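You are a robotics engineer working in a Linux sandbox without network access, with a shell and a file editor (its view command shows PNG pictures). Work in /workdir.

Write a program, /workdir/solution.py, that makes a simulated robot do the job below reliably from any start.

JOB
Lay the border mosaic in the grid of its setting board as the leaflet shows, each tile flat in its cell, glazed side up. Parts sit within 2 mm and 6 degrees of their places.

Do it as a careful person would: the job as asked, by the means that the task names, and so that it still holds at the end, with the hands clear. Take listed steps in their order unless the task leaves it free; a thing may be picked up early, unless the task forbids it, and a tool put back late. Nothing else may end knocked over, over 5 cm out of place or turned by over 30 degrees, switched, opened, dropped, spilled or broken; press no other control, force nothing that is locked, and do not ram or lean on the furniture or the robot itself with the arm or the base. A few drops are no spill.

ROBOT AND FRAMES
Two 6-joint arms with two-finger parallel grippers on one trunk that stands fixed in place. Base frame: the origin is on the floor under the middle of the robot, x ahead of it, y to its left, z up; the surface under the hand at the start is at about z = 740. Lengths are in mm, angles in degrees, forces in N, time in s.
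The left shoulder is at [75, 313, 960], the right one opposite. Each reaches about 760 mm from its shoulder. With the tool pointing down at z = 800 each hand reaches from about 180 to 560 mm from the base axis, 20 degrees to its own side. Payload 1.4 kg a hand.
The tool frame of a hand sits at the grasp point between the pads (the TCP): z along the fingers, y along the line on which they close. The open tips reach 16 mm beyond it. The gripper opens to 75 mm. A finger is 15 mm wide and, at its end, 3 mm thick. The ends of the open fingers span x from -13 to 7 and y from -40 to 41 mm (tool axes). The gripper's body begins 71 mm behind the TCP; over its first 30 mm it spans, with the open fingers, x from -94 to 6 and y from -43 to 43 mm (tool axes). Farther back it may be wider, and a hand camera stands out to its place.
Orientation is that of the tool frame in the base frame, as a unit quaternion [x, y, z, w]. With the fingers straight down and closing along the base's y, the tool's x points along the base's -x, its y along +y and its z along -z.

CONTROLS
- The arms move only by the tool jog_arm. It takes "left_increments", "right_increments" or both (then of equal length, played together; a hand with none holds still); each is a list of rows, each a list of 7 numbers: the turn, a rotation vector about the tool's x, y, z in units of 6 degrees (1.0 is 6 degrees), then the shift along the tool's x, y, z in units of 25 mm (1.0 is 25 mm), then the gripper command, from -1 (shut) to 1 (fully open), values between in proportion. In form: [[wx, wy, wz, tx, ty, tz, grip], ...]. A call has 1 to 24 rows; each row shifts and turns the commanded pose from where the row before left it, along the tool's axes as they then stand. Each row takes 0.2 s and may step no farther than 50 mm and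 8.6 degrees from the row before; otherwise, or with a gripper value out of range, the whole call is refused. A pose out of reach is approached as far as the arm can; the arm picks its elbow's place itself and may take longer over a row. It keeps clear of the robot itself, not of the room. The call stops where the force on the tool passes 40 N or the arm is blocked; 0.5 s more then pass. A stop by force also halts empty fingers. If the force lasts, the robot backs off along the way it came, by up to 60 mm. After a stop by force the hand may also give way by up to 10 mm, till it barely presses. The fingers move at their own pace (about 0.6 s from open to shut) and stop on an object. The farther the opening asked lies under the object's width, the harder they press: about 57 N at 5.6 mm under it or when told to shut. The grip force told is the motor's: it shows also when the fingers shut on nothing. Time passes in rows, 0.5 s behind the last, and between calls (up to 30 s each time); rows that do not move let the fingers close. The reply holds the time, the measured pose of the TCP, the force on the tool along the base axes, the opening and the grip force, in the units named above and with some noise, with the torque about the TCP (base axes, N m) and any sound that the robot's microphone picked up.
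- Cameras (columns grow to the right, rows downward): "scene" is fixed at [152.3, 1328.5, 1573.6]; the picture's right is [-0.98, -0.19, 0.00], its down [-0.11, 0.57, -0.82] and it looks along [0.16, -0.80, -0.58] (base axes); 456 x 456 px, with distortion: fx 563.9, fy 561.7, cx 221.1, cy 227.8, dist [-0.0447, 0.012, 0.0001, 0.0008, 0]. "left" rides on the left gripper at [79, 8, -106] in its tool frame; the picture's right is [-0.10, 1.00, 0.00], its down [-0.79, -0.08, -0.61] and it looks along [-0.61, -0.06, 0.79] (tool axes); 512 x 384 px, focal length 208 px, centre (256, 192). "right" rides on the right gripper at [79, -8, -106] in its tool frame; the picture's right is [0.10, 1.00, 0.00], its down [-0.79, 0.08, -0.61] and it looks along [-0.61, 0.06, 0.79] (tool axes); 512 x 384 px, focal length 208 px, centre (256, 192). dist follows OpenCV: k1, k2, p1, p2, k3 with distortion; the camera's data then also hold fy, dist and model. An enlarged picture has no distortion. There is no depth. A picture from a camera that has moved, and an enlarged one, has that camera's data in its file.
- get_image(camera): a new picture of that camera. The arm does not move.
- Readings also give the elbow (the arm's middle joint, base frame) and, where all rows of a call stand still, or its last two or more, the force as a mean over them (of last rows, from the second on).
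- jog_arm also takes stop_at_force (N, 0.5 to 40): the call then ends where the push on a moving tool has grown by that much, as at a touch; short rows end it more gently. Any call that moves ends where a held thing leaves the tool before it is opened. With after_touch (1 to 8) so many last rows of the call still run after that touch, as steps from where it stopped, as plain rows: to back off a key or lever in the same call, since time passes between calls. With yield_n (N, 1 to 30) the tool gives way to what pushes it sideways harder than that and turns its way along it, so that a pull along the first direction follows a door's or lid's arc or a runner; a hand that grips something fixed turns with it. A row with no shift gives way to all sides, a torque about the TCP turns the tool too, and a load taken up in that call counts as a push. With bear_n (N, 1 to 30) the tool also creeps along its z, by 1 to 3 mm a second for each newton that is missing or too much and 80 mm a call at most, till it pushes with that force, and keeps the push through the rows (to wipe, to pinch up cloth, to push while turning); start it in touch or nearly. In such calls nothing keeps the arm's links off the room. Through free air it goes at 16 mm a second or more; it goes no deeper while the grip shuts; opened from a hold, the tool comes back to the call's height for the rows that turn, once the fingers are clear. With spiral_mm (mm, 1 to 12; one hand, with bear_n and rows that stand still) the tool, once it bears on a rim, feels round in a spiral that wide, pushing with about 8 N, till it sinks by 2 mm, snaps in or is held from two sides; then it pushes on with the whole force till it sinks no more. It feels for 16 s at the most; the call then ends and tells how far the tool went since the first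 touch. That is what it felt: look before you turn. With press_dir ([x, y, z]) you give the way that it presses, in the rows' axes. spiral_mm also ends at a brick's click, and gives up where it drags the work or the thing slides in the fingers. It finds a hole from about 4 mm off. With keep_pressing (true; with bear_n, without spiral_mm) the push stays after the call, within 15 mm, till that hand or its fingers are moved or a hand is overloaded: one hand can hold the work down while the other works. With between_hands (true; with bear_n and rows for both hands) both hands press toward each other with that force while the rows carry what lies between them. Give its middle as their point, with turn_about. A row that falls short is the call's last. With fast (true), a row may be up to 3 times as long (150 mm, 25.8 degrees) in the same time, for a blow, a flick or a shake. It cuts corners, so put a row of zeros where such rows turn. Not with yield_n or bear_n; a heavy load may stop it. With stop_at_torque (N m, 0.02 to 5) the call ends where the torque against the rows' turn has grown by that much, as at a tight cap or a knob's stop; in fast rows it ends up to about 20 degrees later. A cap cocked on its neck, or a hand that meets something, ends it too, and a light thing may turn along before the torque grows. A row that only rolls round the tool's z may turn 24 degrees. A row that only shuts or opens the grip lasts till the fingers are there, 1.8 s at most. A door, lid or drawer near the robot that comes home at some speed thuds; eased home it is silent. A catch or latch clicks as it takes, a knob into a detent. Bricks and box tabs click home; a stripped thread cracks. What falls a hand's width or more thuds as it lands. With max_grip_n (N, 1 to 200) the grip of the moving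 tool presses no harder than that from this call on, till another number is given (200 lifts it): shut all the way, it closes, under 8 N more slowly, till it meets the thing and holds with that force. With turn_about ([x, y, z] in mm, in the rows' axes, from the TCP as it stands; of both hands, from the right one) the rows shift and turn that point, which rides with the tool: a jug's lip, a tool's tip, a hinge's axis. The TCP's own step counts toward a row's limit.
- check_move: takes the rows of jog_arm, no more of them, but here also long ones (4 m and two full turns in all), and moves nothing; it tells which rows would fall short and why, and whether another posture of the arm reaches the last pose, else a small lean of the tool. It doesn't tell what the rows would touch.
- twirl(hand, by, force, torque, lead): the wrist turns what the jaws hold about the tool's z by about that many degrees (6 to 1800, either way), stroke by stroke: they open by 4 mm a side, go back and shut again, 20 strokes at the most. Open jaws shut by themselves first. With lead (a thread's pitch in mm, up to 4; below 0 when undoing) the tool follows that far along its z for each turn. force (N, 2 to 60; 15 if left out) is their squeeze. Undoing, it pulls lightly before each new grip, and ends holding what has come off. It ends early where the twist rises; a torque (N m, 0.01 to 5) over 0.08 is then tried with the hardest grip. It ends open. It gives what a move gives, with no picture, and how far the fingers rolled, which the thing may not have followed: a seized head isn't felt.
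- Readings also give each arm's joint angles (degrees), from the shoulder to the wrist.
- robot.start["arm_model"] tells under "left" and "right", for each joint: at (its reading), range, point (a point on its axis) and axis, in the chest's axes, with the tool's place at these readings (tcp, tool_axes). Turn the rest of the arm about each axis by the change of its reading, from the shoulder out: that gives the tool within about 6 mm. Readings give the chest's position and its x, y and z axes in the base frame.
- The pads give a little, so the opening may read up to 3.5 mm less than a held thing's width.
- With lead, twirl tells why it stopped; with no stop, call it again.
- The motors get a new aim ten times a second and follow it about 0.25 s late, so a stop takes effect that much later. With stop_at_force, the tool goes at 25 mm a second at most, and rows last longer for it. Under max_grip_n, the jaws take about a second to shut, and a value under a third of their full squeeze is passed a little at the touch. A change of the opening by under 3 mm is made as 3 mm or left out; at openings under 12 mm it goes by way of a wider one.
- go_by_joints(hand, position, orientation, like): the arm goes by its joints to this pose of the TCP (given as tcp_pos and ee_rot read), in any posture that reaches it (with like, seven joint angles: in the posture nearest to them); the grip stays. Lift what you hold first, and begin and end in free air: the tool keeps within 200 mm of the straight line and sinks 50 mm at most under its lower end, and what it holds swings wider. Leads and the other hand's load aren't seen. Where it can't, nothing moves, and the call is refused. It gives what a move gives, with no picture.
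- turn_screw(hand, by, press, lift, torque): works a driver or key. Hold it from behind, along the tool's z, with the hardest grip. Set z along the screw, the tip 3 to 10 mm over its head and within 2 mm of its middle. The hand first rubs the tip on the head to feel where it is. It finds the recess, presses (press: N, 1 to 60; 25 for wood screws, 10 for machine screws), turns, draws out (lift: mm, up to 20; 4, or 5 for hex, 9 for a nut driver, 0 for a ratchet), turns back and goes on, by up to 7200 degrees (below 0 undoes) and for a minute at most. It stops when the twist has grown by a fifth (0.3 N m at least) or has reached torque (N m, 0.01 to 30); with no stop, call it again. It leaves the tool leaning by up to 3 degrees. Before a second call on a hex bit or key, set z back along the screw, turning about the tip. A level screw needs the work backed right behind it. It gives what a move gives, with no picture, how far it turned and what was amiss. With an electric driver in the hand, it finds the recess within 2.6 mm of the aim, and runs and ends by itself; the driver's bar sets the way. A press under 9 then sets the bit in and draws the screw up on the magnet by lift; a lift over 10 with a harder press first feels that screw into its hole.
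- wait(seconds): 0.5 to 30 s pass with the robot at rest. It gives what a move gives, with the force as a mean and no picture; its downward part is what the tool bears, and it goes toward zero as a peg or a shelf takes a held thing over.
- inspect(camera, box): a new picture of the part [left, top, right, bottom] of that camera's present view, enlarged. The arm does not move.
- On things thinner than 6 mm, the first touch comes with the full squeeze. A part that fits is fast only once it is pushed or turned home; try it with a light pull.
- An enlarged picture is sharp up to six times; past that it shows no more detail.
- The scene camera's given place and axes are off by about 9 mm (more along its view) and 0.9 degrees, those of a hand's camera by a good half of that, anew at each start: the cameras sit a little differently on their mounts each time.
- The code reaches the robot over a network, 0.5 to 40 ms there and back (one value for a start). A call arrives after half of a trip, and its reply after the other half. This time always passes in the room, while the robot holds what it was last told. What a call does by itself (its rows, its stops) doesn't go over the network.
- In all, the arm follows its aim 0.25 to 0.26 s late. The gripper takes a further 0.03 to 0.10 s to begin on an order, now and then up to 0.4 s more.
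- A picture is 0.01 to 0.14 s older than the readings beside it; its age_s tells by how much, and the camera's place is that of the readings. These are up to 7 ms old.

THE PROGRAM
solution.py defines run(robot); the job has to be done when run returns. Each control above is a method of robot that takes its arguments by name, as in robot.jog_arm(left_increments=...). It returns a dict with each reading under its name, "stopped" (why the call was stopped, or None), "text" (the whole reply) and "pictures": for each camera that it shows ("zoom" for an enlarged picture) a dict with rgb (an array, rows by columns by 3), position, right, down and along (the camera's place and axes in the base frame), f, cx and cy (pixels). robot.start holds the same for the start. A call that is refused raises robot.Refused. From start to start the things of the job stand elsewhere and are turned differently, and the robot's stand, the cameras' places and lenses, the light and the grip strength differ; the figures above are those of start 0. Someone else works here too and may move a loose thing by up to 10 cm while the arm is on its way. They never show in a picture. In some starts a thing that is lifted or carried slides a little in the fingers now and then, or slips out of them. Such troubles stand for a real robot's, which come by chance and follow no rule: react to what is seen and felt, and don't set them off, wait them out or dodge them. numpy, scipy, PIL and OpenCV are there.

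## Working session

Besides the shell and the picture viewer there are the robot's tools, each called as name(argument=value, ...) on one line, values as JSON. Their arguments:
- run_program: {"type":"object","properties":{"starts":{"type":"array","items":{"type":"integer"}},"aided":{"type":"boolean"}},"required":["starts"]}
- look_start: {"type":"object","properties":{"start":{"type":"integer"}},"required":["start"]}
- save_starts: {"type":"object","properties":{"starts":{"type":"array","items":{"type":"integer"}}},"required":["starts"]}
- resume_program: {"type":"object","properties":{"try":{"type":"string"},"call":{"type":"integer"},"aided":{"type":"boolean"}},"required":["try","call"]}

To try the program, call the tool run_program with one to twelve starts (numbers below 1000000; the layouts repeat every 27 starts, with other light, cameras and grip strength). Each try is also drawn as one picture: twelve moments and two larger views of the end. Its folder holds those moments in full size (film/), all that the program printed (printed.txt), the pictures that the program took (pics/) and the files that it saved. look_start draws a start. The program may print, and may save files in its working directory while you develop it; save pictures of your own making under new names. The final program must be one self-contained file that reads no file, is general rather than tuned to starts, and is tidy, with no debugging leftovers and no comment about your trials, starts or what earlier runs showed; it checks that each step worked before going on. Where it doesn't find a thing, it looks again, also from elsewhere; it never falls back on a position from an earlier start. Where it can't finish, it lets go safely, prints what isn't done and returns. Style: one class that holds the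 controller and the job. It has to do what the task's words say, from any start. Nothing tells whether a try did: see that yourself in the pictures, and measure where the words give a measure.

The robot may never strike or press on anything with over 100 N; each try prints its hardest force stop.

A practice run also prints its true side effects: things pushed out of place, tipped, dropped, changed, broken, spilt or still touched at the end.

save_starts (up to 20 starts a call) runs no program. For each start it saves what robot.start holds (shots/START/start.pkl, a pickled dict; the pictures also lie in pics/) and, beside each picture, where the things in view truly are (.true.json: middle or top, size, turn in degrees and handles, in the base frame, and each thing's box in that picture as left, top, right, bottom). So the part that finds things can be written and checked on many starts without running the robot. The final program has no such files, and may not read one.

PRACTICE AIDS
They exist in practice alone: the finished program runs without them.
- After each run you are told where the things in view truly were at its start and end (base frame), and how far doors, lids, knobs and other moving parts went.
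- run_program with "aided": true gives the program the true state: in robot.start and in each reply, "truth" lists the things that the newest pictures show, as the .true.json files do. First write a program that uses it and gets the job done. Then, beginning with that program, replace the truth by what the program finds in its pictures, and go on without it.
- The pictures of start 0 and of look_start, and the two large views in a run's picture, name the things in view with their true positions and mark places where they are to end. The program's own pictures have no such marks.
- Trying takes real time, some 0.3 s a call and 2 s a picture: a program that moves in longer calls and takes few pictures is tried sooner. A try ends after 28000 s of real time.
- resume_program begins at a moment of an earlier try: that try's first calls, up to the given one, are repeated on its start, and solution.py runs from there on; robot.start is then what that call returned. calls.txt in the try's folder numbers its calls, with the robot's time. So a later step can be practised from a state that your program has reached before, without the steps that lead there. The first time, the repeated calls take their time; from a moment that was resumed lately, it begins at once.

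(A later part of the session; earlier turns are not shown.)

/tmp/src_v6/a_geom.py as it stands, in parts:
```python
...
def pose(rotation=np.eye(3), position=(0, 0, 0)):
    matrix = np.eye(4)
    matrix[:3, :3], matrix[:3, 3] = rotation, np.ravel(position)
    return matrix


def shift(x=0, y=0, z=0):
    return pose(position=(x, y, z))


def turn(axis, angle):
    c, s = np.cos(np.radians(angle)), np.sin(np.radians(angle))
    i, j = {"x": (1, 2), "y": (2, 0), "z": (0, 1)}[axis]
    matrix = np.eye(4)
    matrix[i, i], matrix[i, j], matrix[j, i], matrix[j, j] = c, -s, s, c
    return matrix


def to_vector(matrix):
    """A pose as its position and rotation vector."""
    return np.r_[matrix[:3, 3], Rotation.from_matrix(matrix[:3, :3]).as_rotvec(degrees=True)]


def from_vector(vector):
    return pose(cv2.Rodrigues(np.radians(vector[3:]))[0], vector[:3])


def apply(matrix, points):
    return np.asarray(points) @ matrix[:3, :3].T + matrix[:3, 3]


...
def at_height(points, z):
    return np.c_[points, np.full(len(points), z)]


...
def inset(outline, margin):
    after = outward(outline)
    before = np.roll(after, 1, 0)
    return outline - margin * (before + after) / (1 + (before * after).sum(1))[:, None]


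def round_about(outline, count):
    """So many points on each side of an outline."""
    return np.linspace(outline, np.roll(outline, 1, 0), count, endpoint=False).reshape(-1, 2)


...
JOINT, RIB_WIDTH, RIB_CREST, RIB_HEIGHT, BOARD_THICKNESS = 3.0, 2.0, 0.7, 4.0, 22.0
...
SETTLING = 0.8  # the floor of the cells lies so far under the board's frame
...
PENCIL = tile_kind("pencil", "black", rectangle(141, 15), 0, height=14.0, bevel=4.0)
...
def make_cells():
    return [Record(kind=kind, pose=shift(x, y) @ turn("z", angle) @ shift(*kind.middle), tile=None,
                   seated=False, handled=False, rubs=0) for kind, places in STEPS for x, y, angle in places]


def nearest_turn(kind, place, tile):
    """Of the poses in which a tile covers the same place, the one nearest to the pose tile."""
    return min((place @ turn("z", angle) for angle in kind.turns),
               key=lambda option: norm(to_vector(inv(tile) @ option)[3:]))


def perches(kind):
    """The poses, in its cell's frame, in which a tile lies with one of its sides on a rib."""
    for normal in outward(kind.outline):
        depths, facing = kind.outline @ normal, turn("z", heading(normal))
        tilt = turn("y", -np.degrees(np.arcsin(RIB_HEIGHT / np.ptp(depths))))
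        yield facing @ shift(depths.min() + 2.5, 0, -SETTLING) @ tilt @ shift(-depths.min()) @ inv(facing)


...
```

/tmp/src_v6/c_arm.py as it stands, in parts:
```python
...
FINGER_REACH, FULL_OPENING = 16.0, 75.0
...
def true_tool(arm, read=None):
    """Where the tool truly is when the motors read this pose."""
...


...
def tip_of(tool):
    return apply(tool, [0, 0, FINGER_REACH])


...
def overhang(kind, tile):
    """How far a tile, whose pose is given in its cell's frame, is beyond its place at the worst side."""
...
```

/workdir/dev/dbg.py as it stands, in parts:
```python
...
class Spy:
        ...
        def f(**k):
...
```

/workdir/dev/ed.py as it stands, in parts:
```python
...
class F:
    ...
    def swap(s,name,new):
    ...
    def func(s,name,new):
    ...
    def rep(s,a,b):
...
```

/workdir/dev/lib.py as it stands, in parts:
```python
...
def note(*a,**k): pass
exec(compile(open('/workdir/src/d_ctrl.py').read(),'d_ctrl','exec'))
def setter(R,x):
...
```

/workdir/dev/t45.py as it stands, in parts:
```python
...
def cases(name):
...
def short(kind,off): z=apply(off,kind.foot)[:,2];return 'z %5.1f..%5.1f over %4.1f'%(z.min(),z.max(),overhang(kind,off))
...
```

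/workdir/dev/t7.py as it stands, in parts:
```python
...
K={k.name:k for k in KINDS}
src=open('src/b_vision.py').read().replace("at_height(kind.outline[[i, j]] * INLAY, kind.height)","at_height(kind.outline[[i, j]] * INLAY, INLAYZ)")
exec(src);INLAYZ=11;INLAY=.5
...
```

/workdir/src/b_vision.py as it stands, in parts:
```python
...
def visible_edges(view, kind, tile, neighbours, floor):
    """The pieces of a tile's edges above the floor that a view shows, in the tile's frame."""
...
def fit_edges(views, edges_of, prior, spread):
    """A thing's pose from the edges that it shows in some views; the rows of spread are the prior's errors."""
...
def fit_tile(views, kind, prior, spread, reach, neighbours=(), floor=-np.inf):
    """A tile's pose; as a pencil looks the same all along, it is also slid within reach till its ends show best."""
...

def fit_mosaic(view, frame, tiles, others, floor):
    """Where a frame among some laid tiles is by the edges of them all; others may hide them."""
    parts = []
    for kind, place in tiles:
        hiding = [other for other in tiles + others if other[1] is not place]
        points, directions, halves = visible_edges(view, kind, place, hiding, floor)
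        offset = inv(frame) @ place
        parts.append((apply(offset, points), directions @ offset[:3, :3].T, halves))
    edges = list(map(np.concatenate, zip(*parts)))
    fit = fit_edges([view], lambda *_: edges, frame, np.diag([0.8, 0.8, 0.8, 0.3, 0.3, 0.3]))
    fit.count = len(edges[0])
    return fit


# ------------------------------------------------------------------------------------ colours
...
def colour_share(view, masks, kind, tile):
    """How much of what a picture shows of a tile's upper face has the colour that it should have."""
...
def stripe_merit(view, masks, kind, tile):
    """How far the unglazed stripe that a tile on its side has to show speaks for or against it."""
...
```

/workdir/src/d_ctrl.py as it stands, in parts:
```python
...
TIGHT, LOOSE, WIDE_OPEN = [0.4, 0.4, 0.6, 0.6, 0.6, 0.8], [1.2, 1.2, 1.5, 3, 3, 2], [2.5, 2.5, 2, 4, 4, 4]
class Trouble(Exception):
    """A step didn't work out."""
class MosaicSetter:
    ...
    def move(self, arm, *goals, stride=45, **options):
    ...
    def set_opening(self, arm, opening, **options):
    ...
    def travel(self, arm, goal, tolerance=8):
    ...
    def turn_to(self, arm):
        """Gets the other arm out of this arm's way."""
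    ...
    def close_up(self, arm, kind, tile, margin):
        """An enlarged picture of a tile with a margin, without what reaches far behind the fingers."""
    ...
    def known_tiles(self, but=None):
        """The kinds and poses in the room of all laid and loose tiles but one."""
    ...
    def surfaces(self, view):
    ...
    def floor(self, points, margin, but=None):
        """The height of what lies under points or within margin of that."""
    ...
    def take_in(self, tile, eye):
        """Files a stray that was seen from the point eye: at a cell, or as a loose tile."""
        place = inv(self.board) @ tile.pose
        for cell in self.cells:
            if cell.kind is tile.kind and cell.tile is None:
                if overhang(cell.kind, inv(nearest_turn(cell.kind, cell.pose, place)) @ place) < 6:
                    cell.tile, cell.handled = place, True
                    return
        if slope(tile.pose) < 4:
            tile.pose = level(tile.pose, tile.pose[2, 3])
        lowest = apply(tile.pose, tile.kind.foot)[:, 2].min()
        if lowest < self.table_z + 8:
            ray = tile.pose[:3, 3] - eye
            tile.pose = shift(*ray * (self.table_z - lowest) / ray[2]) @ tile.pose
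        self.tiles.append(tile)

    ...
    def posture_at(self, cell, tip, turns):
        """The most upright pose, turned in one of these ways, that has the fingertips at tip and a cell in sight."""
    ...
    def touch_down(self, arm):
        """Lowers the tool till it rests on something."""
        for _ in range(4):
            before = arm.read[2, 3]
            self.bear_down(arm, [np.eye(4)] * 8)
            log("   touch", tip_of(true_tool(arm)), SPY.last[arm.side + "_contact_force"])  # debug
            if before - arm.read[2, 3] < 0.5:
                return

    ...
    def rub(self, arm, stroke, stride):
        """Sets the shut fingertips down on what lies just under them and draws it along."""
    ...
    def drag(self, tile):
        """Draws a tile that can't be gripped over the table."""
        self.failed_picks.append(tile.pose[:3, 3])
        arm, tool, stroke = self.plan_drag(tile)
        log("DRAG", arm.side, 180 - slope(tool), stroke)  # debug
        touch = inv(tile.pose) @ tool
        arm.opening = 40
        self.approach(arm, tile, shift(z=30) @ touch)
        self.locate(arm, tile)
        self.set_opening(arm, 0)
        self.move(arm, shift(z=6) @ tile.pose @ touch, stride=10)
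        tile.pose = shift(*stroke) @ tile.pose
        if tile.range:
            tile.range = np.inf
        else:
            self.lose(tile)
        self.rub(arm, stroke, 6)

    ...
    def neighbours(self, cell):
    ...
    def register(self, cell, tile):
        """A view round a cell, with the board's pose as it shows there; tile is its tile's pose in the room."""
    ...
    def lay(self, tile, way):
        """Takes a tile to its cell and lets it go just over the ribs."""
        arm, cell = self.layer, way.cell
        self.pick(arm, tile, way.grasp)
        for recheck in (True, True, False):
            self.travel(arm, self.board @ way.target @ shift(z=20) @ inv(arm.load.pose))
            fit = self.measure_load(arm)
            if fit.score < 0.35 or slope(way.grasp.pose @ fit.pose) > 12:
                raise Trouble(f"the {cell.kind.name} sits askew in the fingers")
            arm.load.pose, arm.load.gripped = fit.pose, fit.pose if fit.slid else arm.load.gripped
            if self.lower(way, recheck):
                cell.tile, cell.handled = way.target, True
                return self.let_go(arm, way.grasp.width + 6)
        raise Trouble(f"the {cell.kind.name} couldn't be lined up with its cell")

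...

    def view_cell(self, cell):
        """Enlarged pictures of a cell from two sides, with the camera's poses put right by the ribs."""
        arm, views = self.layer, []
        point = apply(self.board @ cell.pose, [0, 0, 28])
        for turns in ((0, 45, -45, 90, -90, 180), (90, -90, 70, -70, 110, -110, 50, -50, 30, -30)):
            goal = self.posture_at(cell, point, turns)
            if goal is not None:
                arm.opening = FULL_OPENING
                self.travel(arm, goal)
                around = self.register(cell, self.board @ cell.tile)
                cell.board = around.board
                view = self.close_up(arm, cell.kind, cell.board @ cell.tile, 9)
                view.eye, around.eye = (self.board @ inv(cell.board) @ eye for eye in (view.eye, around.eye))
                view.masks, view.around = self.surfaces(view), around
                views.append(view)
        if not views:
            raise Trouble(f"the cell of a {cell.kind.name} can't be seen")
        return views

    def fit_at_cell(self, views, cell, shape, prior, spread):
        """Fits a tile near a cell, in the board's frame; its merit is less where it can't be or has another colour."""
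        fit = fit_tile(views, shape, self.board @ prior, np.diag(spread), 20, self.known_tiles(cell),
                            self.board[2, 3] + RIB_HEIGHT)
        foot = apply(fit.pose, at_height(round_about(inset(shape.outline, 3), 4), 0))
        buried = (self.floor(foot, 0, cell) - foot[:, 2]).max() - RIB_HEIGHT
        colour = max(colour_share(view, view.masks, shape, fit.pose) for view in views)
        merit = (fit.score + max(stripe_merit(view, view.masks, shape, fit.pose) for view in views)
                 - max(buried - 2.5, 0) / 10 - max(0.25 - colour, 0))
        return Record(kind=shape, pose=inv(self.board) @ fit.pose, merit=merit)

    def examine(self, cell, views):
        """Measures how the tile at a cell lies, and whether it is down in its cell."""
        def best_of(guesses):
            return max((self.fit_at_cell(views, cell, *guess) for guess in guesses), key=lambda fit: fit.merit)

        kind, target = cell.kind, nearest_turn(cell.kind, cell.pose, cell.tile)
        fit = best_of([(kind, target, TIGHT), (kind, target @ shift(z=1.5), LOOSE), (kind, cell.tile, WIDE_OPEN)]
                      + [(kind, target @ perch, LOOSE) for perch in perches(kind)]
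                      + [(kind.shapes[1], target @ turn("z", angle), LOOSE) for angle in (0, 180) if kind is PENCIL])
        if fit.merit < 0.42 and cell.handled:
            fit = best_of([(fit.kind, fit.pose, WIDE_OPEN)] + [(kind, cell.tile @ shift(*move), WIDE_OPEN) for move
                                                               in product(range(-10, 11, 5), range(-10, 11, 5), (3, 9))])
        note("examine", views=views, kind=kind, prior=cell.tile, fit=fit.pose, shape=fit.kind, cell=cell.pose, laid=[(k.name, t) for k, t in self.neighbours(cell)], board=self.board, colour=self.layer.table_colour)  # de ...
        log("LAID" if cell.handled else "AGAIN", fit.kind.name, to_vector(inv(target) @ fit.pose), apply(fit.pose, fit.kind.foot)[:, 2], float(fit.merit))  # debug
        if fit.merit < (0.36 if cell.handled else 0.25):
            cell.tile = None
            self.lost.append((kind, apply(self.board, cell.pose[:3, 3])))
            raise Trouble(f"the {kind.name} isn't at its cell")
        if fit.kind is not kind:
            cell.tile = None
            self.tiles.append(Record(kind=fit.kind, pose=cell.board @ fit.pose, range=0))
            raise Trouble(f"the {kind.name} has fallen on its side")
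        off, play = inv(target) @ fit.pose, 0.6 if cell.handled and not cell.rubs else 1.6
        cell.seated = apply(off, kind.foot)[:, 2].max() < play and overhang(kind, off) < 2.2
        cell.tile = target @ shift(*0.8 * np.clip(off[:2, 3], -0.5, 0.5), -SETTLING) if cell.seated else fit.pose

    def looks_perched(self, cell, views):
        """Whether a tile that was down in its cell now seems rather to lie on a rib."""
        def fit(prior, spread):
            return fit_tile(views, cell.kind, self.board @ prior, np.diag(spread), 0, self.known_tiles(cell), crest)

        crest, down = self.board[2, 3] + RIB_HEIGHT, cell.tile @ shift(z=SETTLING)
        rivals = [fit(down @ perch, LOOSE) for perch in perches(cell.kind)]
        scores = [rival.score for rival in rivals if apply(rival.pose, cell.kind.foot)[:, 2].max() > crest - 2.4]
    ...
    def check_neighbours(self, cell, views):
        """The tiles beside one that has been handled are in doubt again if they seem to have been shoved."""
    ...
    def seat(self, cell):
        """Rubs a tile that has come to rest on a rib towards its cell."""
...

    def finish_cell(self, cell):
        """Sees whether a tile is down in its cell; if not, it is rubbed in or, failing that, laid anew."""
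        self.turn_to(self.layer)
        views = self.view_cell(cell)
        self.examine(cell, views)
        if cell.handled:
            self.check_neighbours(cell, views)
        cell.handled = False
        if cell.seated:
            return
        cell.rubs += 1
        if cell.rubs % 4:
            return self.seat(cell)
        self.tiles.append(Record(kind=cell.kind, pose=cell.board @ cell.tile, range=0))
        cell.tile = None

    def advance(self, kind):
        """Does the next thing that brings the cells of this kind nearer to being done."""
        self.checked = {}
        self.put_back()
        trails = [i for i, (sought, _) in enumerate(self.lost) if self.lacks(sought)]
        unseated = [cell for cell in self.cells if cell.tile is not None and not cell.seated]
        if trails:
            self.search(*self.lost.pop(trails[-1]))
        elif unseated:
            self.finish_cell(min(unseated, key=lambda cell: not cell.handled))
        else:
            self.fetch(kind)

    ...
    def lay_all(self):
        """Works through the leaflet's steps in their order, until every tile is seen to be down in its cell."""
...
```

```bash
cd /workdir; cat dev/ed.py; cp -r src /tmp/src_v7; cat > /tmp/e1.py <<'EOF'
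exec(open('dev/ed.py').read())
with F('src/a_geom.py') as f:
    f.rep("""                   seated=False, handled=False, rubs=0) for kind""","""                   seated=False, done=False, rubs=0) for kind""")
with F('src/b_vision.py') as f:
    f.func('fit_mosaic','''def fit_mosaic(view, frame, tiles, others, floor):
    """Where a frame among some tiles is by the edges of them all, if enough of these show; others may hide them."""
    parts = [np.zeros((0, 7))]
    for kind, place in tiles:
        hiding = [other for other in tiles + others if other[1] is not place]
        points, directions, halves = visible_edges(view, kind, place, hiding, floor)
        offset = inv(frame) @ place
        parts.append(np.c_[apply(offset, points), directions @ offset[:3, :3].T, halves])
    pieces = np.concatenate(parts)
    if len(pieces) < 100:
        return frame
    edges = pieces[:, :3], pieces[:, 3:6], pieces[:, 6]
    return fit_edges([view], lambda *_: edges, frame, np.diag([0.8, 0.8, 0.8, 0.3, 0.3, 0.3])).pose
''')
with F('src/d_ctrl.py') as f:
    f.rep("cell.tile, cell.handled = place, True","cell.tile = place")
    f.rep("cell.tile, cell.handled = way.target, True","cell.tile = way.target")
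    f.swap('let_go','''    def lift(self, arm):
        """Raises the fingers off what they touched, in as many steps as the soft joints take to follow."""
        clear = tip_of(true_tool(arm))[2] + 14
        for _ in range(4):
            if tip_of(true_tool(arm))[2] < clear:
                self.move(arm, shift(z=20) @ true_tool(arm), stride=10)

    def let_go(self, arm, opening, back=0):
        arm.load = None
        self.set_opening(arm, opening)
        if back:
            self.move(arm, shift(*-back * true_tool(arm)[:2, 2]) @ true_tool(arm), stride=10)
        self.lift(arm)
''')
    f.rep("""SPY.last[arm.side + "_contact_force"])  # debug
        self.move(arm, shift(z=20) @ true_tool(arm), stride=10)
""","""SPY.last[arm.side + "_contact_force"])  # debug
        self.lift(arm)
""")
    f.swap('view_cell','''    def register_on_tiles(self, cell, view):
        """The board's pose in a registered view, refined on the flat tiles that are down in their cells."""
        tiles, others = [], []
        for other in self.cells:
            if other.tile is not None:
                group = tiles if other.seated and other.kind is not PENCIL else others
                group.append((other.kind, view.board @ other.tile))
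        middle = cell.pose @ shift(z=10)
        return fit_mosaic(view, view.board @ middle, tiles, others, view.board[2, 3] + RIB_HEIGHT) @ inv(middle)

    def view_cell(self, cell):
        """Enlarged pictures of a cell from two sides, with the camera's poses put right by the board."""
        arm, views = self.layer, []
        point = apply(self.board @ cell.pose, [0, 0, 28])
        for turns in ((0, 45, -45, 90, -90, 180), (90, -90, 70, -70, 110, -110, 50, -50, 30, -30)):
            goal = self.posture_at(cell, point, turns)
            if goal is not None:
                arm.opening = FULL_OPENING
                self.travel(arm, goal)
                around = self.register(cell, self.board @ cell.tile)
                cell.board = around.board if cell.kind is PENCIL else self.register_on_tiles(cell, around)
                view = self.close_up(arm, cell.kind, cell.board @ cell.tile, 9)
                view.eye, around.eye = (self.board @ inv(cell.board) @ eye for eye in (view.eye, around.eye))
                view.masks, view.around = self.surfaces(view), around
                views.append(view)
        if not views:
            raise Trouble(f"the cell of a {cell.kind.name} can't be seen")
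        return views
''')
EOF
python /tmp/e1.py; grep -n "handled\|\.seated" src/*.py | cut -c1-170; ls runs | tail -20; python - <<'EOF'
import re
print(open('/workdir/dev/t44.py').read())
EOF
```

```text
import re
class F:
    def __init__(s,p): s.p=p;s.s=open(p).read()
    def __enter__(s): return s
    def __exit__(s,t,*a):
        if t is None: open(s.p,'w').write(s.s)
    def swap(s,name,new):
        m=re.search(r'^    def %s\(.*?(?=^    def |^    @property|^    # ---|\Z)'%name,s.s,re.S|re.M);assert m,name
        s.s=s.s[:m.start()]+(new.strip('\n')+'\n\n' if new.strip() else '')+s.s[m.end():]
    def func(s,name,new):
        m=re.search(r'^def %s\(.*?(?=^def |^[A-Z#]|\Z)'%name,s.s,re.S|re.M);assert m,name
        s.s=s.s[:m.start()]+(new.strip('\n')+'\n\n\n' if new.strip() else '')+s.s[m.end():]
    def rep(s,a,b):
        assert s.s.count(a)==1,(a,s.s.count(a));s.s=s.s.replace(a,b)
src/d_ctrl.py:894:                group = tiles if other.seated and other.kind is not PENCIL else others
src/d_ctrl.py:938:        if fit.merit < 0.42 and cell.handled:
src/d_ctrl.py:942:        log("LAID" if cell.handled else "AGAIN", fit.kind.name, to_vector(inv(target) @ fit.pose), apply(fit.pose, fit.kind.foot)[:, 2], float(fit.merit
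src/d_ctrl.py:943:        if fit.merit < (0.36 if cell.handled else 0.25):
src/d_ctrl.py:951:        off, play = inv(target) @ fit.pose, 0.6 if cell.handled and not cell.rubs else 1.6
src/d_ctrl.py:952:        cell.seated = apply(off, kind.foot)[:, 2].max() < play and overhang(kind, off) < 2.2
src/d_ctrl.py:953:        cell.tile = target @ shift(*0.8 * np.clip(off[:2, 3], -0.5, 0.5), -SETTLING) if cell.seated else fit.pose
src/d_ctrl.py:966:        """The tiles beside one that has been handled are in doubt again if they seem to have been shoved."""
src/d_ctrl.py:968:            if other.seated and other is not cell and other.kind is not PENCIL:
src/d_ctrl.py:970:                    other.seated = not self.looks_perched(other, [view.around for view in views])
src/d_ctrl.py:971:                    if not other.seated: log("DOUBT", other.kind.name, other.tile[:2, 3])  # debug
src/d_ctrl.py:986:        cell.handled = True
src/d_ctrl.py:1050:        if cell.handled:
src/d_ctrl.py:1052:        cell.handled = False
src/d_ctrl.py:1053:        if cell.seated:
src/d_ctrl.py:1066:        unseated = [cell for cell in self.cells if cell.tile is not None and not cell.seated]
src/d_ctrl.py:1070:            self.finish_cell(min(unseated, key=lambda cell: not cell.handled))
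src/d_ctrl.py:1096:        while not all(cell.seated for cell in self.cells):
src/d_ctrl.py:1097:            kind = next(cell.kind for cell in self.cells if not cell.seated)
src/d_ctrl.py:1107:            cell.seated = False
src/d_ctrl.py:1117:            missing = [cell.kind.name for cell in self.cells if not cell.seated]
017_start13
017_start6
017_start7
017_start8
018_start10
019_start10
019_start4
020_start0
020_start10
021_start0
021_start10
022_start0
022_start10
023_start0
023_start12
023_start4
024_start12
024_start4
025_start11
025_start12
exec(open('/workdir/dev/lib.py').read())
def log(*a): print('   ',*[f'{x:.2f}' if isinstance(x,float) else x for x in a],flush=True) if a[0] in SHOW else None
for name in sys.argv[1:]:
    R=Run(name);regs=[];mp=R.get('map')
    for x in R.get('register','examine'):
        if x['tag']=='register':
            if x['ribs'] is not None: regs.append(x)
            continue
        if x['n']>2450: break
        m=setter(R,dict(board=x['board'],map=shift(),relief=np.zeros((MAP_SIZE,MAP_SIZE)),cells=[None]*20,tiles=[],colours=[x['colour']]*2))
        for k,t in x['laid']:
            c=min([c for c in m.cells if c.kind is K[k]],key=lambda c:norm(c.pose[:3,3]-t[:3,3]));c.tile=t;c.seated=True
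        cell=min(m.cells,key=lambda c:norm(c.pose-x['cell']));cell.tile=x['prior'];cell.handled=True;cell.board=m.board
        views=[R.view(d) for d in x['views']]
        for v,g in zip(views,regs[-len(views):]):
            v.masks=m.surfaces(v);v.around=R.view(g);v.around.eye=m.board@inv(g['ribs'])
        SHOW=('LAID','DOUBT');t0=time.process_time()
        if cell.kind is PENCIL:
            print(name,x['n'],'was',x['shape'],to_vector(inv(nearest_turn(cell.kind,cell.pose,x['fit']))@x['fit']))
            try: m.examine(cell,views)
            except Trouble as e: print(e);continue
        else: cell.tile=x['fit'];print(name,x['n'],cell.kind.name)
        m.check_neighbours(cell,views)
```

```bash
cd /workdir; cat > /tmp/e2.py <<'EOF'
exec(open('dev/ed.py').read())
with F('src/d_ctrl.py') as f:
    f.rep("""                cell.board = around.board if cell.kind is PENCIL else self.register_on_tiles(cell, around)
                view = self.close_up(arm, cell.kind, cell.board @ cell.tile, 9)
                view.eye, around.eye = (self.board @ inv(cell.board) @ eye for eye in (view.eye, around.eye))
""","""                refined = self.register_on_tiles(cell, around)
                cell.board = around.board if cell.kind is PENCIL else refined
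                view = self.close_up(arm, cell.kind, cell.board @ cell.tile, 9)
                view.eye, around.eye = self.board @ inv(cell.board) @ view.eye, self.board @ inv(refined) @ around.eye
""")
    f.swap('fit_at_cell','''    def fit_at_cell(self, views, cell, shape, prior, spread):
        """Fits a tile near a cell, in the board's frame; its merit is less where it can't be or has another colour."""
        crest = self.board[2, 3] + RIB_HEIGHT
        fit = fit_tile(views, shape, self.board @ prior, np.diag(spread), 20, self.known_tiles(cell), crest)
        foot = apply(fit.pose, at_height(round_about(inset(shape.outline, 3), 4), 0))
        buried = max((self.floor(foot, 0, cell) - foot[:, 2]).max(), crest - apply(fit.pose, shape.foot)[:, 2].min())
        colour = max(colour_share(view, view.masks, shape, fit.pose) for view in views)
        merit = (fit.score + max(stripe_merit(view, view.masks, shape, fit.pose) for view in views)
                 - max(buried - RIB_HEIGHT - 2.2, 0) / 8 - max(0.25 - colour, 0))
        return Record(kind=shape, pose=inv(self.board) @ fit.pose, merit=merit)
''')
    f.swap('examine','''    def examine(self, cell, views):
        """Measures how the tile at a cell lies, and whether it is down in its cell.

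        One that was down and hasn't been handled since stays so unless the pictures clearly say otherwise.
        """
        def best_of(guesses):
            return max((self.fit_at_cell(views, cell, *guess) for guess in guesses), key=lambda fit: fit.merit)

        kind, target = cell.kind, nearest_turn(cell.kind, cell.pose, cell.tile)
        home = self.fit_at_cell(views, cell, kind, target @ shift(z=-SETTLING / 2), TIGHT)
        fit = best_of([(kind, target @ shift(z=1.5), LOOSE), (kind, cell.tile, WIDE_OPEN)]
                      + [(kind, target @ perch, LOOSE) for perch in perches(kind)]
                      + [(kind.shapes[1], target @ turn("z", angle), LOOSE) for angle in (0, 180) if kind is PENCIL])
        log("   home", float(home.merit), "other", float(fit.merit), apply(inv(target) @ fit.pose, fit.kind.foot)[:, 2], float(overhang(kind, inv(target) @ fit.pose)))  # debug
        fit = home if home.merit + 0.06 * cell.seated > fit.merit else fit
        if fit.merit < 0.42 and not cell.seated:
            moves = product(range(-10, 11, 5), range(-10, 11, 5), (3, 9))
            fit = best_of([(fit.kind, fit.pose, WIDE_OPEN)] + [(kind, cell.tile @ shift(*m), WIDE_OPEN) for m in moves])
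        note("examine", views=views, kind=kind, prior=cell.tile, fit=fit.pose, shape=fit.kind, cell=cell.pose, laid=[(k.name, t) for k, t in self.neighbours(cell)], board=self.board, colour=self.layer.table_colour)  # debug
        log("AGAIN" if cell.seated else "LAID", fit.kind.name, to_vector(inv(target) @ fit.pose), apply(fit.pose, fit.kind.foot)[:, 2], float(fit.merit))  # debug
        least, play = (0.25, 2.2) if cell.seated else (0.36, 1.6 if cell.rubs else 0.6)
        cell.tile, cell.seated = None, False
        if fit.merit < least:
            self.lost.append((kind, apply(self.board, cell.pose[:3, 3])))
            raise Trouble(f"the {kind.name} isn't at its cell")
        if fit.kind is not kind:
            self.tiles.append(Record(kind=fit.kind, pose=cell.board @ fit.pose, range=0))
            raise Trouble(f"the {kind.name} has fallen on its side")
        off = inv(target) @ fit.pose
        highest = apply(off, kind.foot)[:, 2].max()
        cell.seated = highest < play and overhang(kind, off) < (3.5 if highest < 0.3 else 2.2)
        cell.tile = target @ shift(*0.8 * np.clip(off[:2, 3], -0.5, 0.5), -SETTLING) if cell.seated else fit.pose
''')
    f.rep("""            if other.seated and other is not cell and other.kind is not PENCIL:""","""            if other.done and other is not cell and other.kind is not PENCIL:""")
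    f.rep("""other.seated = not self.looks_perched(""","""other.done = not self.looks_perched(""")
    f.rep("""if not other.seated: log(""","""if not other.done: log(""")
    f.rep("""        cell.handled = True
        self.rub(""","""        self.rub(""")
    f.swap('finish_cell','''    def finish_cell(self, cell):
        """Sees whether a tile is down in its cell; if not, it is rubbed in or, failing that, laid anew."""
        self.turn_to(self.layer)
        views, handled = self.view_cell(cell), not cell.seated
        self.examine(cell, views)
        if handled:
            self.check_neighbours(cell, views)
        cell.done, cell.rubs = cell.seated, 0 if cell.seated else cell.rubs + 1
        if cell.rubs % 4:
            self.seat(cell)
        elif not cell.done:
            self.tiles.append(Record(kind=cell.kind, pose=cell.board @ cell.tile, range=0))
            cell.tile = None
''')
    f.rep("""        unseated = [cell for cell in self.cells if cell.tile is not None and not cell.seated]""","""        doubtful = [cell for cell in self.cells if cell.tile is not None and not cell.done]""")
    f.rep("""        elif unseated:
            self.finish_cell(min(unseated, key=lambda cell: not cell.handled))""","""        elif doubtful:
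            self.finish_cell(min(doubtful, key=lambda cell: cell.seated))""")
    f.rep("""        while not all(cell.seated for cell in self.cells):
            kind = next(cell.kind for cell in self.cells if not cell.seated)""","""        while not all(cell.done for cell in self.cells):
            kind = next(cell.kind for cell in self.cells if not cell.done)""")
    f.rep("""            cell.seated = False
        self.lay_all()""","""            cell.done = False
        self.lay_all()""")
EOF
python /tmp/e2.py
cat > dev/t46.py <<'EOF'
exec(open('/workdir/dev/t45.py').read().split("if __name__")[0])
def log(*a): OUT.append(a)
for name in sys.argv[1:]:
  for x,build in cases(name):
    OUT=[];t0=time.process_time()
    m,cell,views=build();tgt=nearest_turn(cell.kind,cell.pose,x['fit']);cell.seated=not cell.handled
    for c in m.cells: c.done=c.seated
    for v in views:
        v.around.board=m.board;ref=m.register_on_tiles(cell,v.around);D=m.board@inv(ref)
        v.around.eye=D@v.around.eye
        if cell.kind is not PENCIL: v.eye=D@v.eye
    h=cell.handled
    try:
        m.examine(cell,views)
        if h: m.check_neighbours(cell,views)
    except Trouble as e: pass
    o=OUT[0];l=OUT[1]
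    print(name,x['n'],'H' if h else 'A',cell.kind.name[:6],'| old',short(cell.kind,inv(tgt)@x['fit']),'| new',short(cell.kind,from_vector(l[2])),'home %.2f other %.2f z %.1f..%.1f'%(o[1],o[3],o[4].min(),o[4].max()),'seated' if cell.seated else 'NOT',[a[1] for a in OUT if a[0]=='DOUBT'],'%.0fs'%(time.process_time()-t0),flush=True)
EOF
export OMP_NUM_THREADS=1 OPENBLAS_NUM_THREADS=1; (timeout 560 python dev/t46.py 025_start12 024_start4 > /tmp/o1.txt 2>&1 &); timeout 560 python dev/t46.py 025_start11 022_start10 > /tmp/o2.txt 2>&1; sleep 5; cat /tmp/o1.txt /tmp/o2.txt | cut -c5-170
```

```text
start12 186 H lozeng | old z  -0.7.. -0.7 over  0.6 | new z  -0.7.. -0.7 over  0.6 home 0.60 other 0.60 z -0.7..-0.7 seated [] 1s
start12 260 H lozeng | old z  -0.8.. -0.8 over  0.4 | new z  -0.8.. -0.8 over  0.4 home 0.61 other 0.61 z -0.8..-0.8 seated [] 1s
start12 382 H white  | old z  -0.8.. -0.6 over  0.0 | new z  -0.8.. -0.6 over  0.0 home 0.61 other 0.61 z -0.8..-0.6 seated [] 1s
start12 447 H white  | old z  -0.6.. -0.5 over  0.5 | new z  -0.6.. -0.5 over  0.5 home 0.60 other 0.60 z -0.6..-0.5 seated [] 1s
start12 513 H white  | old z  -0.7.. -0.4 over  0.4 | new z  -0.7.. -0.5 over  0.4 home 0.58 other 0.58 z -0.7..-0.4 seated [] 1s
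start12 573 H white  | old z  -0.9.. -0.8 over  0.3 | new z  -1.0.. -0.9 over  0.3 home 0.64 other 0.64 z -1.0..-0.9 seated [] 1s
start12 635 H yellow | old z  -1.0..  3.4 over  3.8 | new z  -1.3..  3.1 over  3.9 home 0.35 other 0.56 z -1.3..3.1 NOT [] 2s
start12 651 H yellow | old z  -1.1.. -0.5 over  0.7 | new z  -2.2.. -0.3 over  0.9 home 0.51 other 0.56 z -2.2..-0.3 seated [] 2s
start12 688 H yellow | old z  -0.2..  3.9 over  2.9 | new z  -0.2..  3.9 over  2.9 home 0.32 other 0.55 z -0.2..3.9 NOT [] 2s
start12 703 H yellow | old z  -1.1.. -1.0 over  0.5 | new z  -1.9.. -1.5 over  0.9 home 0.60 other 0.61 z -1.9..-1.5 seated [] 2s
start12 761 H yellow | old z  -0.9..  3.3 over  2.5 | new z  -0.5..  4.1 over  3.0 home 0.32 other 0.52 z -0.5..4.1 NOT ['white corner'] 2s
start12 777 H yellow | old z  -1.0.. -0.8 over  0.7 | new z  -0.7.. -0.6 over  0.8 home 0.58 other 0.58 z -0.7..-0.6 seated [] 2s
start12 786 A white  | old z  -0.7.. -0.6 over  0.4 | new z  -0.5.. -0.3 over  0.8 home 0.54 other 0.55 z -0.6..-0.2 seated [] 1s
start12 845 H yellow | old z  -1.1.. -0.9 over  0.4 | new z   0.8..  1.5 over  0.6 home 0.59 other 0.59 z 0.8..1.5 NOT [] 2s
start12 890 H wide b | old z   3.3..  5.9 over  2.7 | new z   3.0..  4.5 over  2.0 home 0.44 other 0.47 z 3.0..4.5 NOT ['white corner'] 2s
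start12 906 H wide b | old z  -1.3.. -1.1 over  0.2 | new z  -1.5..  0.4 over  0.4 home 0.47 other 0.54 z -1.5..0.4 seated [] 2s
start12 965 H wide b | old z  -1.0.. -0.7 over  0.5 | new z  -0.9..  0.9 over  0.8 home 0.53 other 0.54 z -0.9..0.9 NOT [] 2s
start12 1024 H narrow | old z   0.0..  4.6 over  3.3 | new z  -1.0..  2.6 over  2.8 home 0.37 other 0.43 z -1.0..2.6 NOT [] 2s
start12 1039 H narrow | old z  -1.2.. -0.9 over  0.6 | new z  -0.8.. -0.5 over  0.8 home 0.53 other 0.50 z -1.6..-0.3 seated [] 2s
start12 1124 H narrow | old z  -0.6..  3.5 over  3.3 | new z  -1.7..  2.8 over  3.6 home 0.35 other 0.45 z -1.7..2.8 NOT [] 2s
start12 1140 H narrow | old z  -0.9.. -0.4 over  0.3 | new z  -1.2.. -1.1 over  0.3 home 0.53 other 0.51 z 1.1..1.6 seated [] 2s
start12 1244 H narrow | old z  -2.1.. -0.5 over  1.5 | new z  -2.6.. -0.9 over  1.9 home 0.45 other 0.47 z -2.6..-0.9 seated [] 2s
start12 1399 H narrow | old z  -3.4..  3.5 over  2.4 | new z  -0.6..  4.0 over  2.7 home 0.23 other 0.43 z -0.6..4.0 NOT ['narrow bar'] 2s
start12 1416 H narrow | old z   0.4..  1.6 over  1.6 | new z  -0.5..  0.7 over  1.1 home 0.52 other 0.54 z -0.5..0.7 NOT ['narrow bar'] 2s
start12 1432 H narrow | old z   0.3..  1.3 over  1.4 | new z  -1.1..  2.2 over  1.5 home 0.47 other 0.52 z -1.1..2.2 NOT ['narrow bar'] 1s
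start12 1442 A narrow | old z  -2.0..  3.2 over  3.9 | new z  -1.5..  3.1 over  3.5 home 0.29 other 0.51 z -1.5..3.1 NOT [] 1s
start12 1462 H narrow | old z   1.3..  5.0 over  1.9 | new z  -0.2..  1.2 over  0.5 home 0.50 other 0.57 z -0.2..1.2 NOT ['yellow corner'] 2s
start12 1477 H narrow | old z  -1.4.. -0.2 over  0.7 | new z   0.5..  1.9 over  0.5 home 0.51 other 0.55 z 0.5..1.9 NOT [] 2s
start12 1554 H pencil | old z  -1.5.. -0.7 over  0.8 | new z  -1.5.. -0.7 over  0.8 home 0.57 other 0.57 z -1.6..-0.6 seated ['wide bar', 'wide bar'] 11s
start12 1562 A wide b | old z   0.7..  1.3 over  0.9 | new z  -1.4.. -0.9 over  0.6 home 0.55 other 0.61 z 0.0..1.3 seated [] 2s
start12 1641 H pencil | old z  -0.4.. -0.0 over  2.7 | new z  -0.4.. -0.0 over  2.7 home 0.60 other 0.61 z -0.4..-0.0 seated [] 11s
start12 1655 H pencil | old z  -0.4..  0.0 over  2.0 | new z  -0.4..  0.0 over  2.0 home 0.59 other 0.59 z -0.4..0.0 seated [] 12s
start12 1785 H pencil | old z  -1.5.. -0.8 over  0.9 | new z  -1.5.. -0.8 over  0.9 home 0.60 other 0.60 z -1.5..-0.8 seated ['narrow bar', 'narrow bar'] 11s
start12 1793 A wide b | old z  -0.6..  0.6 over  0.3 | new z  -1.1.. -0.4 over  0.4 home 0.55 other 0.55 z -1.1..-0.3 seated [] 1s
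start12 1801 A narrow | old z  -0.6.. -0.1 over  0.5 | new z  -1.3.. -1.2 over  0.3 home 0.54 other 0.54 z -1.4..-1.1 seated [] 1s
start12 1809 A narrow | old z   1.1..  2.0 over  1.3 | new z  -0.7.. -0.5 over  0.4 home 0.52 other 0.54 z -1.3..-0.2 seated [] 1s
start12 1822 H narrow | old z  -0.8..  1.3 over  0.4 | new z   3.0..  4.4 over  2.6 home 0.38 other 0.51 z 3.0..4.4 NOT ['narrow bar'] 1s
start12 1897 H pencil | old z  -0.3..  0.1 over  0.8 | new z  -0.3..  0.1 over  0.8 home 0.64 other 0.64 z -0.3..0.1 seated [] 12s
start12 1905 A narrow | old z  -0.3..  1.5 over  1.0 | new z  -0.8.. -0.1 over  0.2 home 0.53 other 0.53 z 1.1..2.1 seated [] 2s
start12 1913 A lozeng | old z  -0.5.. -0.3 over  0.7 | new z  -0.9.. -0.4 over  0.5 home 0.55 other 0.55 z -0.9..-0.4 seated [] 2s
start12 1922 A lozeng | old z  -0.7.. -0.5 over  0.1 | new z  -1.1.. -0.9 over  0.4 home 0.57 other 0.57 z -1.2..-0.8 seated [] 2s
start12 1931 A white  | old z  -1.5.. -1.0 over  0.2 | new z  -1.5.. -1.0 over  0.1 home 0.60 other 0.61 z -1.6..-1.0 seated [] 1s
start12 1939 A white  | old z  -0.3..  0.1 over  0.4 | new z  -1.4.. -0.6 over  0.4 home 0.59 other 0.59 z -1.5..-0.4 seated [] 1s
start12 1947 A white  | old z  -0.6..  0.5 over  1.3 | new z  -1.5.. -0.5 over  0.7 home 0.56 other 0.63 z -1.5..-0.5 seated [] 1s
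start12 1955 A white  | old z   1.6..  1.9 over  2.6 | new z  -0.9.. -0.3 over  0.6 home 0.62 other 0.62 z -1.0..-0.3 seated [] 1s
start12 1970 H white  | old z  -1.9.. -1.4 over  0.8 | new z  -0.7..  0.1 over  1.5 home 0.57 other 0.59 z -0.7..0.1 seated [] 3s
start12 1978 A yellow | old z  -1.4.. -0.9 over  0.1 | new z  -1.4.. -1.1 over  0.2 home 0.54 other 0.55 z -1.4..-1.1 seated [] 1s
start12 1986 A yellow | old z  -0.7.. -0.5 over  1.6 | new z  -1.4.. -0.8 over  0.4 home 0.60 other 0.61 z -1.5..-0.7 seated [] 1s
start12 1996 A yellow | old z  -1.3.. -0.1 over  0.5 | new z  -1.1.. -0.8 over  0.6 home 0.50 other 0.55 z -1.8..-0.1 seated [] 1s
start12 2005 A yellow | old z  -0.6..  0.7 over  0.4 | new z  -0.9.. -0.0 over  0.8 home 0.53 other 0.59 z -0.9..-0.0 seated [] 1s
start12 2013 A wide b | old z  -0.7..  2.4 over  1.4 | new z  -1.2.. -0.8 over  0.2 home 0.58 other 0.57 z -1.2..-0.7 seated [] 1s
start12 2029 H wide b | old z  -2.1..  0.2 over  0.6 | new z  -2.0..  0.3 over  0.6 home 0.48 other 0.54 z -2.0..0.3 seated [] 2s
start12 2037 A wide b | old z  -1.1.. -1.1 over  0.7 | new z  -1.4.. -0.5 over  0.3 home 0.58 other 0.59 z -1.4..-0.3 seated [] 2s
start12 2045 A narrow | old z  -1.6.. -0.2 over  0.3 | new z  -1.2.. -0.7 over  0.3 home 0.57 other 0.58 z -1.3..-0.6 seated [] 1s
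start12 2053 A narrow | old z  -1.6.. -0.1 over  0.2 | new z  -2.1.. -0.8 over  0.6 home 0.53 other 0.61 z -2.1..-0.8 seated [] 1s
start12 2062 A narrow | old z  -1.5..  0.3 over  1.3 | new z   0.1..  0.4 over  0.4 home 0.59 other 0.60 z -1.0..0.3 seated [] 1s
start12 2071 A narrow | old z  -0.9..  2.0 over  0.7 | new z  -2.2..  0.1 over  1.0 home 0.51 other 0.61 z -2.2..0.1 seated [] 1s
start12 2079 A pencil | old z  -1.0.. -0.9 over  0.7 | new z  -1.0.. -0.9 over  0.7 home 0.59 other 0.59 z -1.0..-0.9 seated [] 9s
start12 2087 A pencil | old z  -3.7..  0.9 over  3.4 | new z   1.8..  4.2 over -11.3 home 0.28 other 0.43 z 1.7..4.4 NOT [] 9s
start11 112 H lozeng | old z  -0.7.. -0.5 over  0.5 | new z  -0.7.. -0.5 over  0.5 home 0.58 other 0.59 z -0.7..-0.5 seated [] 1s
start11 253 H lozeng | old z  -0.8.. -0.6 over  0.5 | new z  -0.8.. -0.6 over  0.5 home 0.56 other 0.57 z -0.8..-0.6 seated [] 1s
start11 313 H white  | old z  -0.8.. -0.7 over  0.4 | new z  -0.8.. -0.7 over  0.4 home 0.62 other 0.62 z -0.8..-0.7 seated [] 1s
start11 533 H white  | old z  -0.8.. -0.4 over  0.5 | new z  -1.2.. -0.6 over  0.6 home 0.61 other 0.61 z -1.2..-0.6 seated [] 1s
start11 703 H white  | old z  -0.7.. -0.4 over  0.6 | new z  -0.7.. -0.4 over  0.6 home 0.59 other 0.59 z -0.7..-0.4 seated [] 1s
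start11 865 H white  | old z  -0.9..  3.4 over  2.4 | new z  -1.2..  3.2 over  2.4 home 0.44 other 0.57 z -1.2..3.2 NOT [] 1s
start11 881 H white  | old z  -0.8.. -0.7 over  0.5 | new z  -1.0.. -0.8 over  0.7 home 0.61 other 0.61 z -1.0..-0.8 seated [] 1s
start11 931 H yellow | old z  -0.9.. -0.5 over  0.4 | new z  -1.8.. -0.7 over  0.3 home 0.53 other 0.56 z -1.8..-0.7 seated [] 2s
start11 963 H yellow | old z  -0.9.. -0.6 over  0.4 | new z   0.7..  1.7 over  0.8 home 0.51 other 0.52 z 0.7..1.7 NOT [] 2s
start11 1002 H yellow | old z  -0.8..  0.2 over  0.7 | new z  -0.9.. -0.5 over  0.6 home 0.55 other 0.54 z -1.0..-0.2 seated [] 2s
start11 1072 H yellow | old z  -0.9.. -0.6 over  0.4 | new z  -0.9.. -0.6 over  0.1 home 0.54 other 0.54 z -0.9..-0.6 seated [] 2s
start11 1105 H wide b | old z  -2.0.. -0.2 over  1.0 | new z  -1.8.. -0.4 over  0.9 home 0.47 other 0.52 z -1.8..-0.4 seated [] 2s
start11 1206 H wide b | old z  -0.4..  3.3 over  2.9 | new z  -1.1..  4.0 over  3.1 home 0.31 other 0.51 z -1.1..4.0 NOT [] 2s
start11 1224 H wide b | old z  -0.6..  0.9 over  0.8 | new z  -1.4.. -0.7 over  0.4 home 0.55 other 0.55 z -1.4..-0.7 seated [] 2s
start11 1265 H narrow | old z  -1.6..  0.2 over  0.4 | new z  -1.4.. -0.9 over  0.7 home 0.56 other 0.56 z -1.4..-0.9 seated [] 1s
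start11 1318 H narrow | old z   1.4..  2.8 over  1.8 | new z   0.9..  2.2 over  1.8 home 0.41 other 0.44 z 0.9..2.2 NOT [] 2s
start11 1331 H narrow | old z  -2.1.. -1.7 over  0.9 | new z  -1.4.. -0.3 over  0.8 home 0.49 other 0.50 z -1.4..-0.3 seated [] 2s
start11 1638 H narrow | old z   0.3..  1.5 over  0.3 | new z  -0.6..  0.2 over  0.4 home 0.56 other 0.56 z -0.6..0.2 seated [] 3s
start11 1651 H narrow | old z  -2.1.. -0.4 over  0.9 | new z  -2.2.. -0.3 over  0.3 home 0.51 other 0.53 z -2.2..-0.3 seated [] 2s
start11 1793 H narrow | old z  -1.0.. -0.5 over  0.4 | new z  -1.2.. -0.8 over  0.4 home 0.55 other 0.56 z -1.2..-0.8 seated [] 3s
start11 1833 H pencil | old z  -1.6.. -0.7 over  0.3 | new z  -1.6.. -0.7 over  0.3 home 0.55 other 0.55 z -1.6..-0.7 seated [] 10s
start11 1842 A narrow | old z  -2.0..  0.0 over  0.4 | new z  -1.3.. -1.1 over  0.4 home 0.50 other 0.51 z -2.4..-0.6 seated [] 2s
start11 1884 H pencil | old z  -0.6.. -0.5 over  0.5 | new z  -0.6.. -0.5 over  0.5 home 0.50 other 0.51 z -0.6..-0.5 seated ['narrow bar'] 11s
start11 1929 H pencil | old z  -1.1.. -1.1 over  0.8 | new z  -1.1.. -1.1 over  0.8 home 0.48 other 0.48 z -1.1..-1.1 seated ['narrow bar'] 11s
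start11 1995 H pencil | old z  -0.6.. -0.3 over  0.4 | new z  -0.5.. -0.3 over  0.4 home 0.56 other 0.56 z -0.6..-0.3 seated [] 12s
start11 2005 A lozeng | old z  -1.2.. -0.4 over  0.5 | new z  -1.4.. -0.6 over  0.3 home 0.59 other 0.59 z -1.4..-0.5 seated [] 1s
start11 2013 A lozeng | old z  -0.9.. -0.4 over  0.4 | new z  -1.1.. -0.8 over  0.4 home 0.49 other 0.49 z -1.3..-1.1 seated [] 2s
start11 2021 A white  | old z  -0.9..  0.6 over  0.9 | new z  -1.3..  0.0 over  0.8 home 0.57 other 0.63 z -1.3..0.0 seated [] 1s
start11 2029 A white  | old z  -1.0.. -0.6 over  0.2 | new z  -0.5.. -0.3 over  0.3 home 0.55 other 0.60 z -1.4..-0.9 seated [] 1s
start11 2037 A white  | old z  -1.6.. -0.0 over  0.5 | new z  -1.4.. -0.9 over  0.5 home 0.60 other 0.61 z -1.4..-0.8 seated [] 1s
start11 2045 A white  | old z  -1.2.. -1.0 over  0.8 | new z  -1.2.. -0.7 over  0.6 home 0.55 other 0.57 z -1.3..-0.6 seated [] 1s
start11 2053 A yellow | old z  -1.4.. -1.1 over  0.6 | new z  -1.4.. -1.2 over  0.5 home 0.59 other 0.60 z -1.4..-1.2 seated [] 1s
start11 2062 A yellow | old z  -1.3..  0.3 over  0.1 | new z  -1.3.. -0.7 over  0.1 home 0.57 other 0.57 z -2.1..0.2 seated [] 1s
start11 2070 A yellow | old z  -1.2.. -0.4 over  0.3 | new z  -1.4.. -1.2 over  0.4 home 0.60 other 0.60 z -1.4..-1.2 seated [] 1s
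start11 2078 A yellow | old z  -0.8..  0.0 over  0.2 | new z  -1.1.. -0.7 over  0.1 home 0.64 other 0.64 z -1.1..-0.7 seated [] 1s
start11 2086 A wide b | old z  -2.2.. -0.4 over  0.5 | new z  -1.1.. -0.6 over  0.5 home 0.54 other 0.53 z -1.1..-0.5 seated [] 1s
start11 2094 A wide b | old z  -1.1.. -0.5 over  0.0 | new z  -0.6.. -0.1 over  0.5 home 0.61 other 0.61 z -0.7..-0.1 seated [] 1s
start11 2102 A narrow | old z  -1.6.. -0.3 over  0.3 | new z  -1.5.. -0.6 over  0.3 home 0.60 other 0.64 z -1.6..-0.5 seated [] 1s
start11 2110 A narrow | old z  -1.3.. -0.1 over  0.8 | new z  -0.3.. -0.1 over  0.2 home 0.58 other 0.62 z -2.1..-1.0 seated [] 1s
start11 2118 A narrow | old z  -1.8.. -0.7 over  0.6 | new z  -1.4.. -0.5 over  0.3 home 0.56 other 0.59 z -1.7..-0.5 seated [] 1s
start11 2127 A narrow | old z  -1.8.. -1.4 over  1.2 | new z  -2.1.. -0.7 over  0.9 home 0.45 other 0.52 z -2.1..-0.7 seated [] 1s
start11 2135 A pencil | old z   0.8..  6.7 over  2.8 | new z   0.9..  1.7 over  0.7 home 0.54 other 0.56 z 0.8..6.7 seated [] 10s
start11 2151 H pencil | old z  -1.9..  0.2 over  1.3 | new z  -1.9..  0.2 over  1.3 home 0.66 other 0.67 z -1.9..0.2 seated ['narrow bar'] 11s
start11 2159 A narrow | old z  -1.3.. -0.2 over  0.7 | new z  -1.2.. -0.6 over  0.7 home 0.59 other 0.60 z -1.4..-0.6 seated [] 1s
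start11 2167 A pencil | old z  -0.2..  0.3 over  0.5 | new z  -0.4..  0.2 over  0.5 home 0.55 other 0.56 z -0.5..0.9 seated [] 9s
start11 2175 A pencil | old z  -2.6..  1.1 over  1.5 | new z  -1.9..  0.6 over  1.2 home 0.62 other 0.61 z -1.3..0.6 seated [] 10s
start11 2183 A pencil | old z  -0.5..  0.9 over  0.8 | new z  -0.3..  0.3 over  0.2 home 0.56 other 0.58 z -0.5..0.9 seated [] 10s
eback (most recent call last):
le "/workdir/dev/t46.py", line 6, in <module>
m,cell,views=build();tgt=nearest_turn(cell.kind,cell.pose,x['fit']);cell.seated=not cell.handled
             ~~~~~^^
le "<string>", line 12, in build
rror: 'board'
```

```bash
cd /workdir; cat dev/t34.py; export OMP_NUM_THREADS=1; python dev/t34.py 025_start12 2087 2103 2120 2>&1 | tail -5; awk '$1>=2080 && $1<=2104' runs/025_start12/log.txt | cut -c1-200
```

```text
exec(open('/workdir/dev/lib.py').read())
R=Run(sys.argv[1]);ims=[]
for x in R.get('examine'):
    if str(x['n']) in sys.argv[2:]:
        for d in x['views']:
            v=R.view(d);im=bright(v.rgb);draw_tile(im,v,K[x['shape']],inv(v.eye)@x['board']@x['fit']);ims.append(label(im,(x['n'],x['shape'])))
grid(ims,2)
2082 2290.4    ribs 193 0.62 1 [-1.46 -0.73  0.25  0.07 -0.17  0.18]
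2086 2295.2    ribs 126 0.59 9 [ 0.52 -1.61 -0.14 -0.2  -0.09  0.26]
2087 2295.2 AGAIN pencil [ 2.29  3.48 -1.37 18.81 -0.34 -0.18] [-3.68 -2.94  0.93  0.19] 0.51
2088 2304.9    SEAT [-9.   -0.88  0.  ] [-2.29 -3.62  0.  ]
2089 2307.0    touch [513.17 227.39 772.85] [2.3, 0.4, 10.9]
2090 2309.2    touch [513.18 227.09 773.45] [-0.9, 0.6, 5.8]
2091 2311.7    rub to [512.25 229.72 773.1 ] [-2.7, -0.9, 6.1]
2092 2313.8    rub to [511.65 229.61 773.26] [5.1, -0.4, 7.3]
2093 2315.8    rub to [511.22 229.78 773.21] [5.1, -0.9, 5.2]
2094 2317.7    rub to [497.03 231.8  770.23] [-0.6, 0.0, 1.9]
2095 2318.8 -- advance narrow bar
2098 2321.0    ribs 125 0.60 9 [ 0.79 -1.49 -0.26 -0.16 -0.26  0.13]
2102 2326.4    ribs 182 0.60 7 [ 0.85 -1.25  0.39  0.03  0.01 -0.1 ]
2103 2326.4 LAID pencil [ 0.55  3.41 -1.36 19.02 -0.54 -0.06] [-3.94 -2.69  1.22 -0.03] 0.50
2103 2326.4 DOUBT wide bar [13.26  0.4 ]
2104 2338.8    SEAT [-8.26 -1.28  0.  ] [-0.55 -3.57  0.  ]
```

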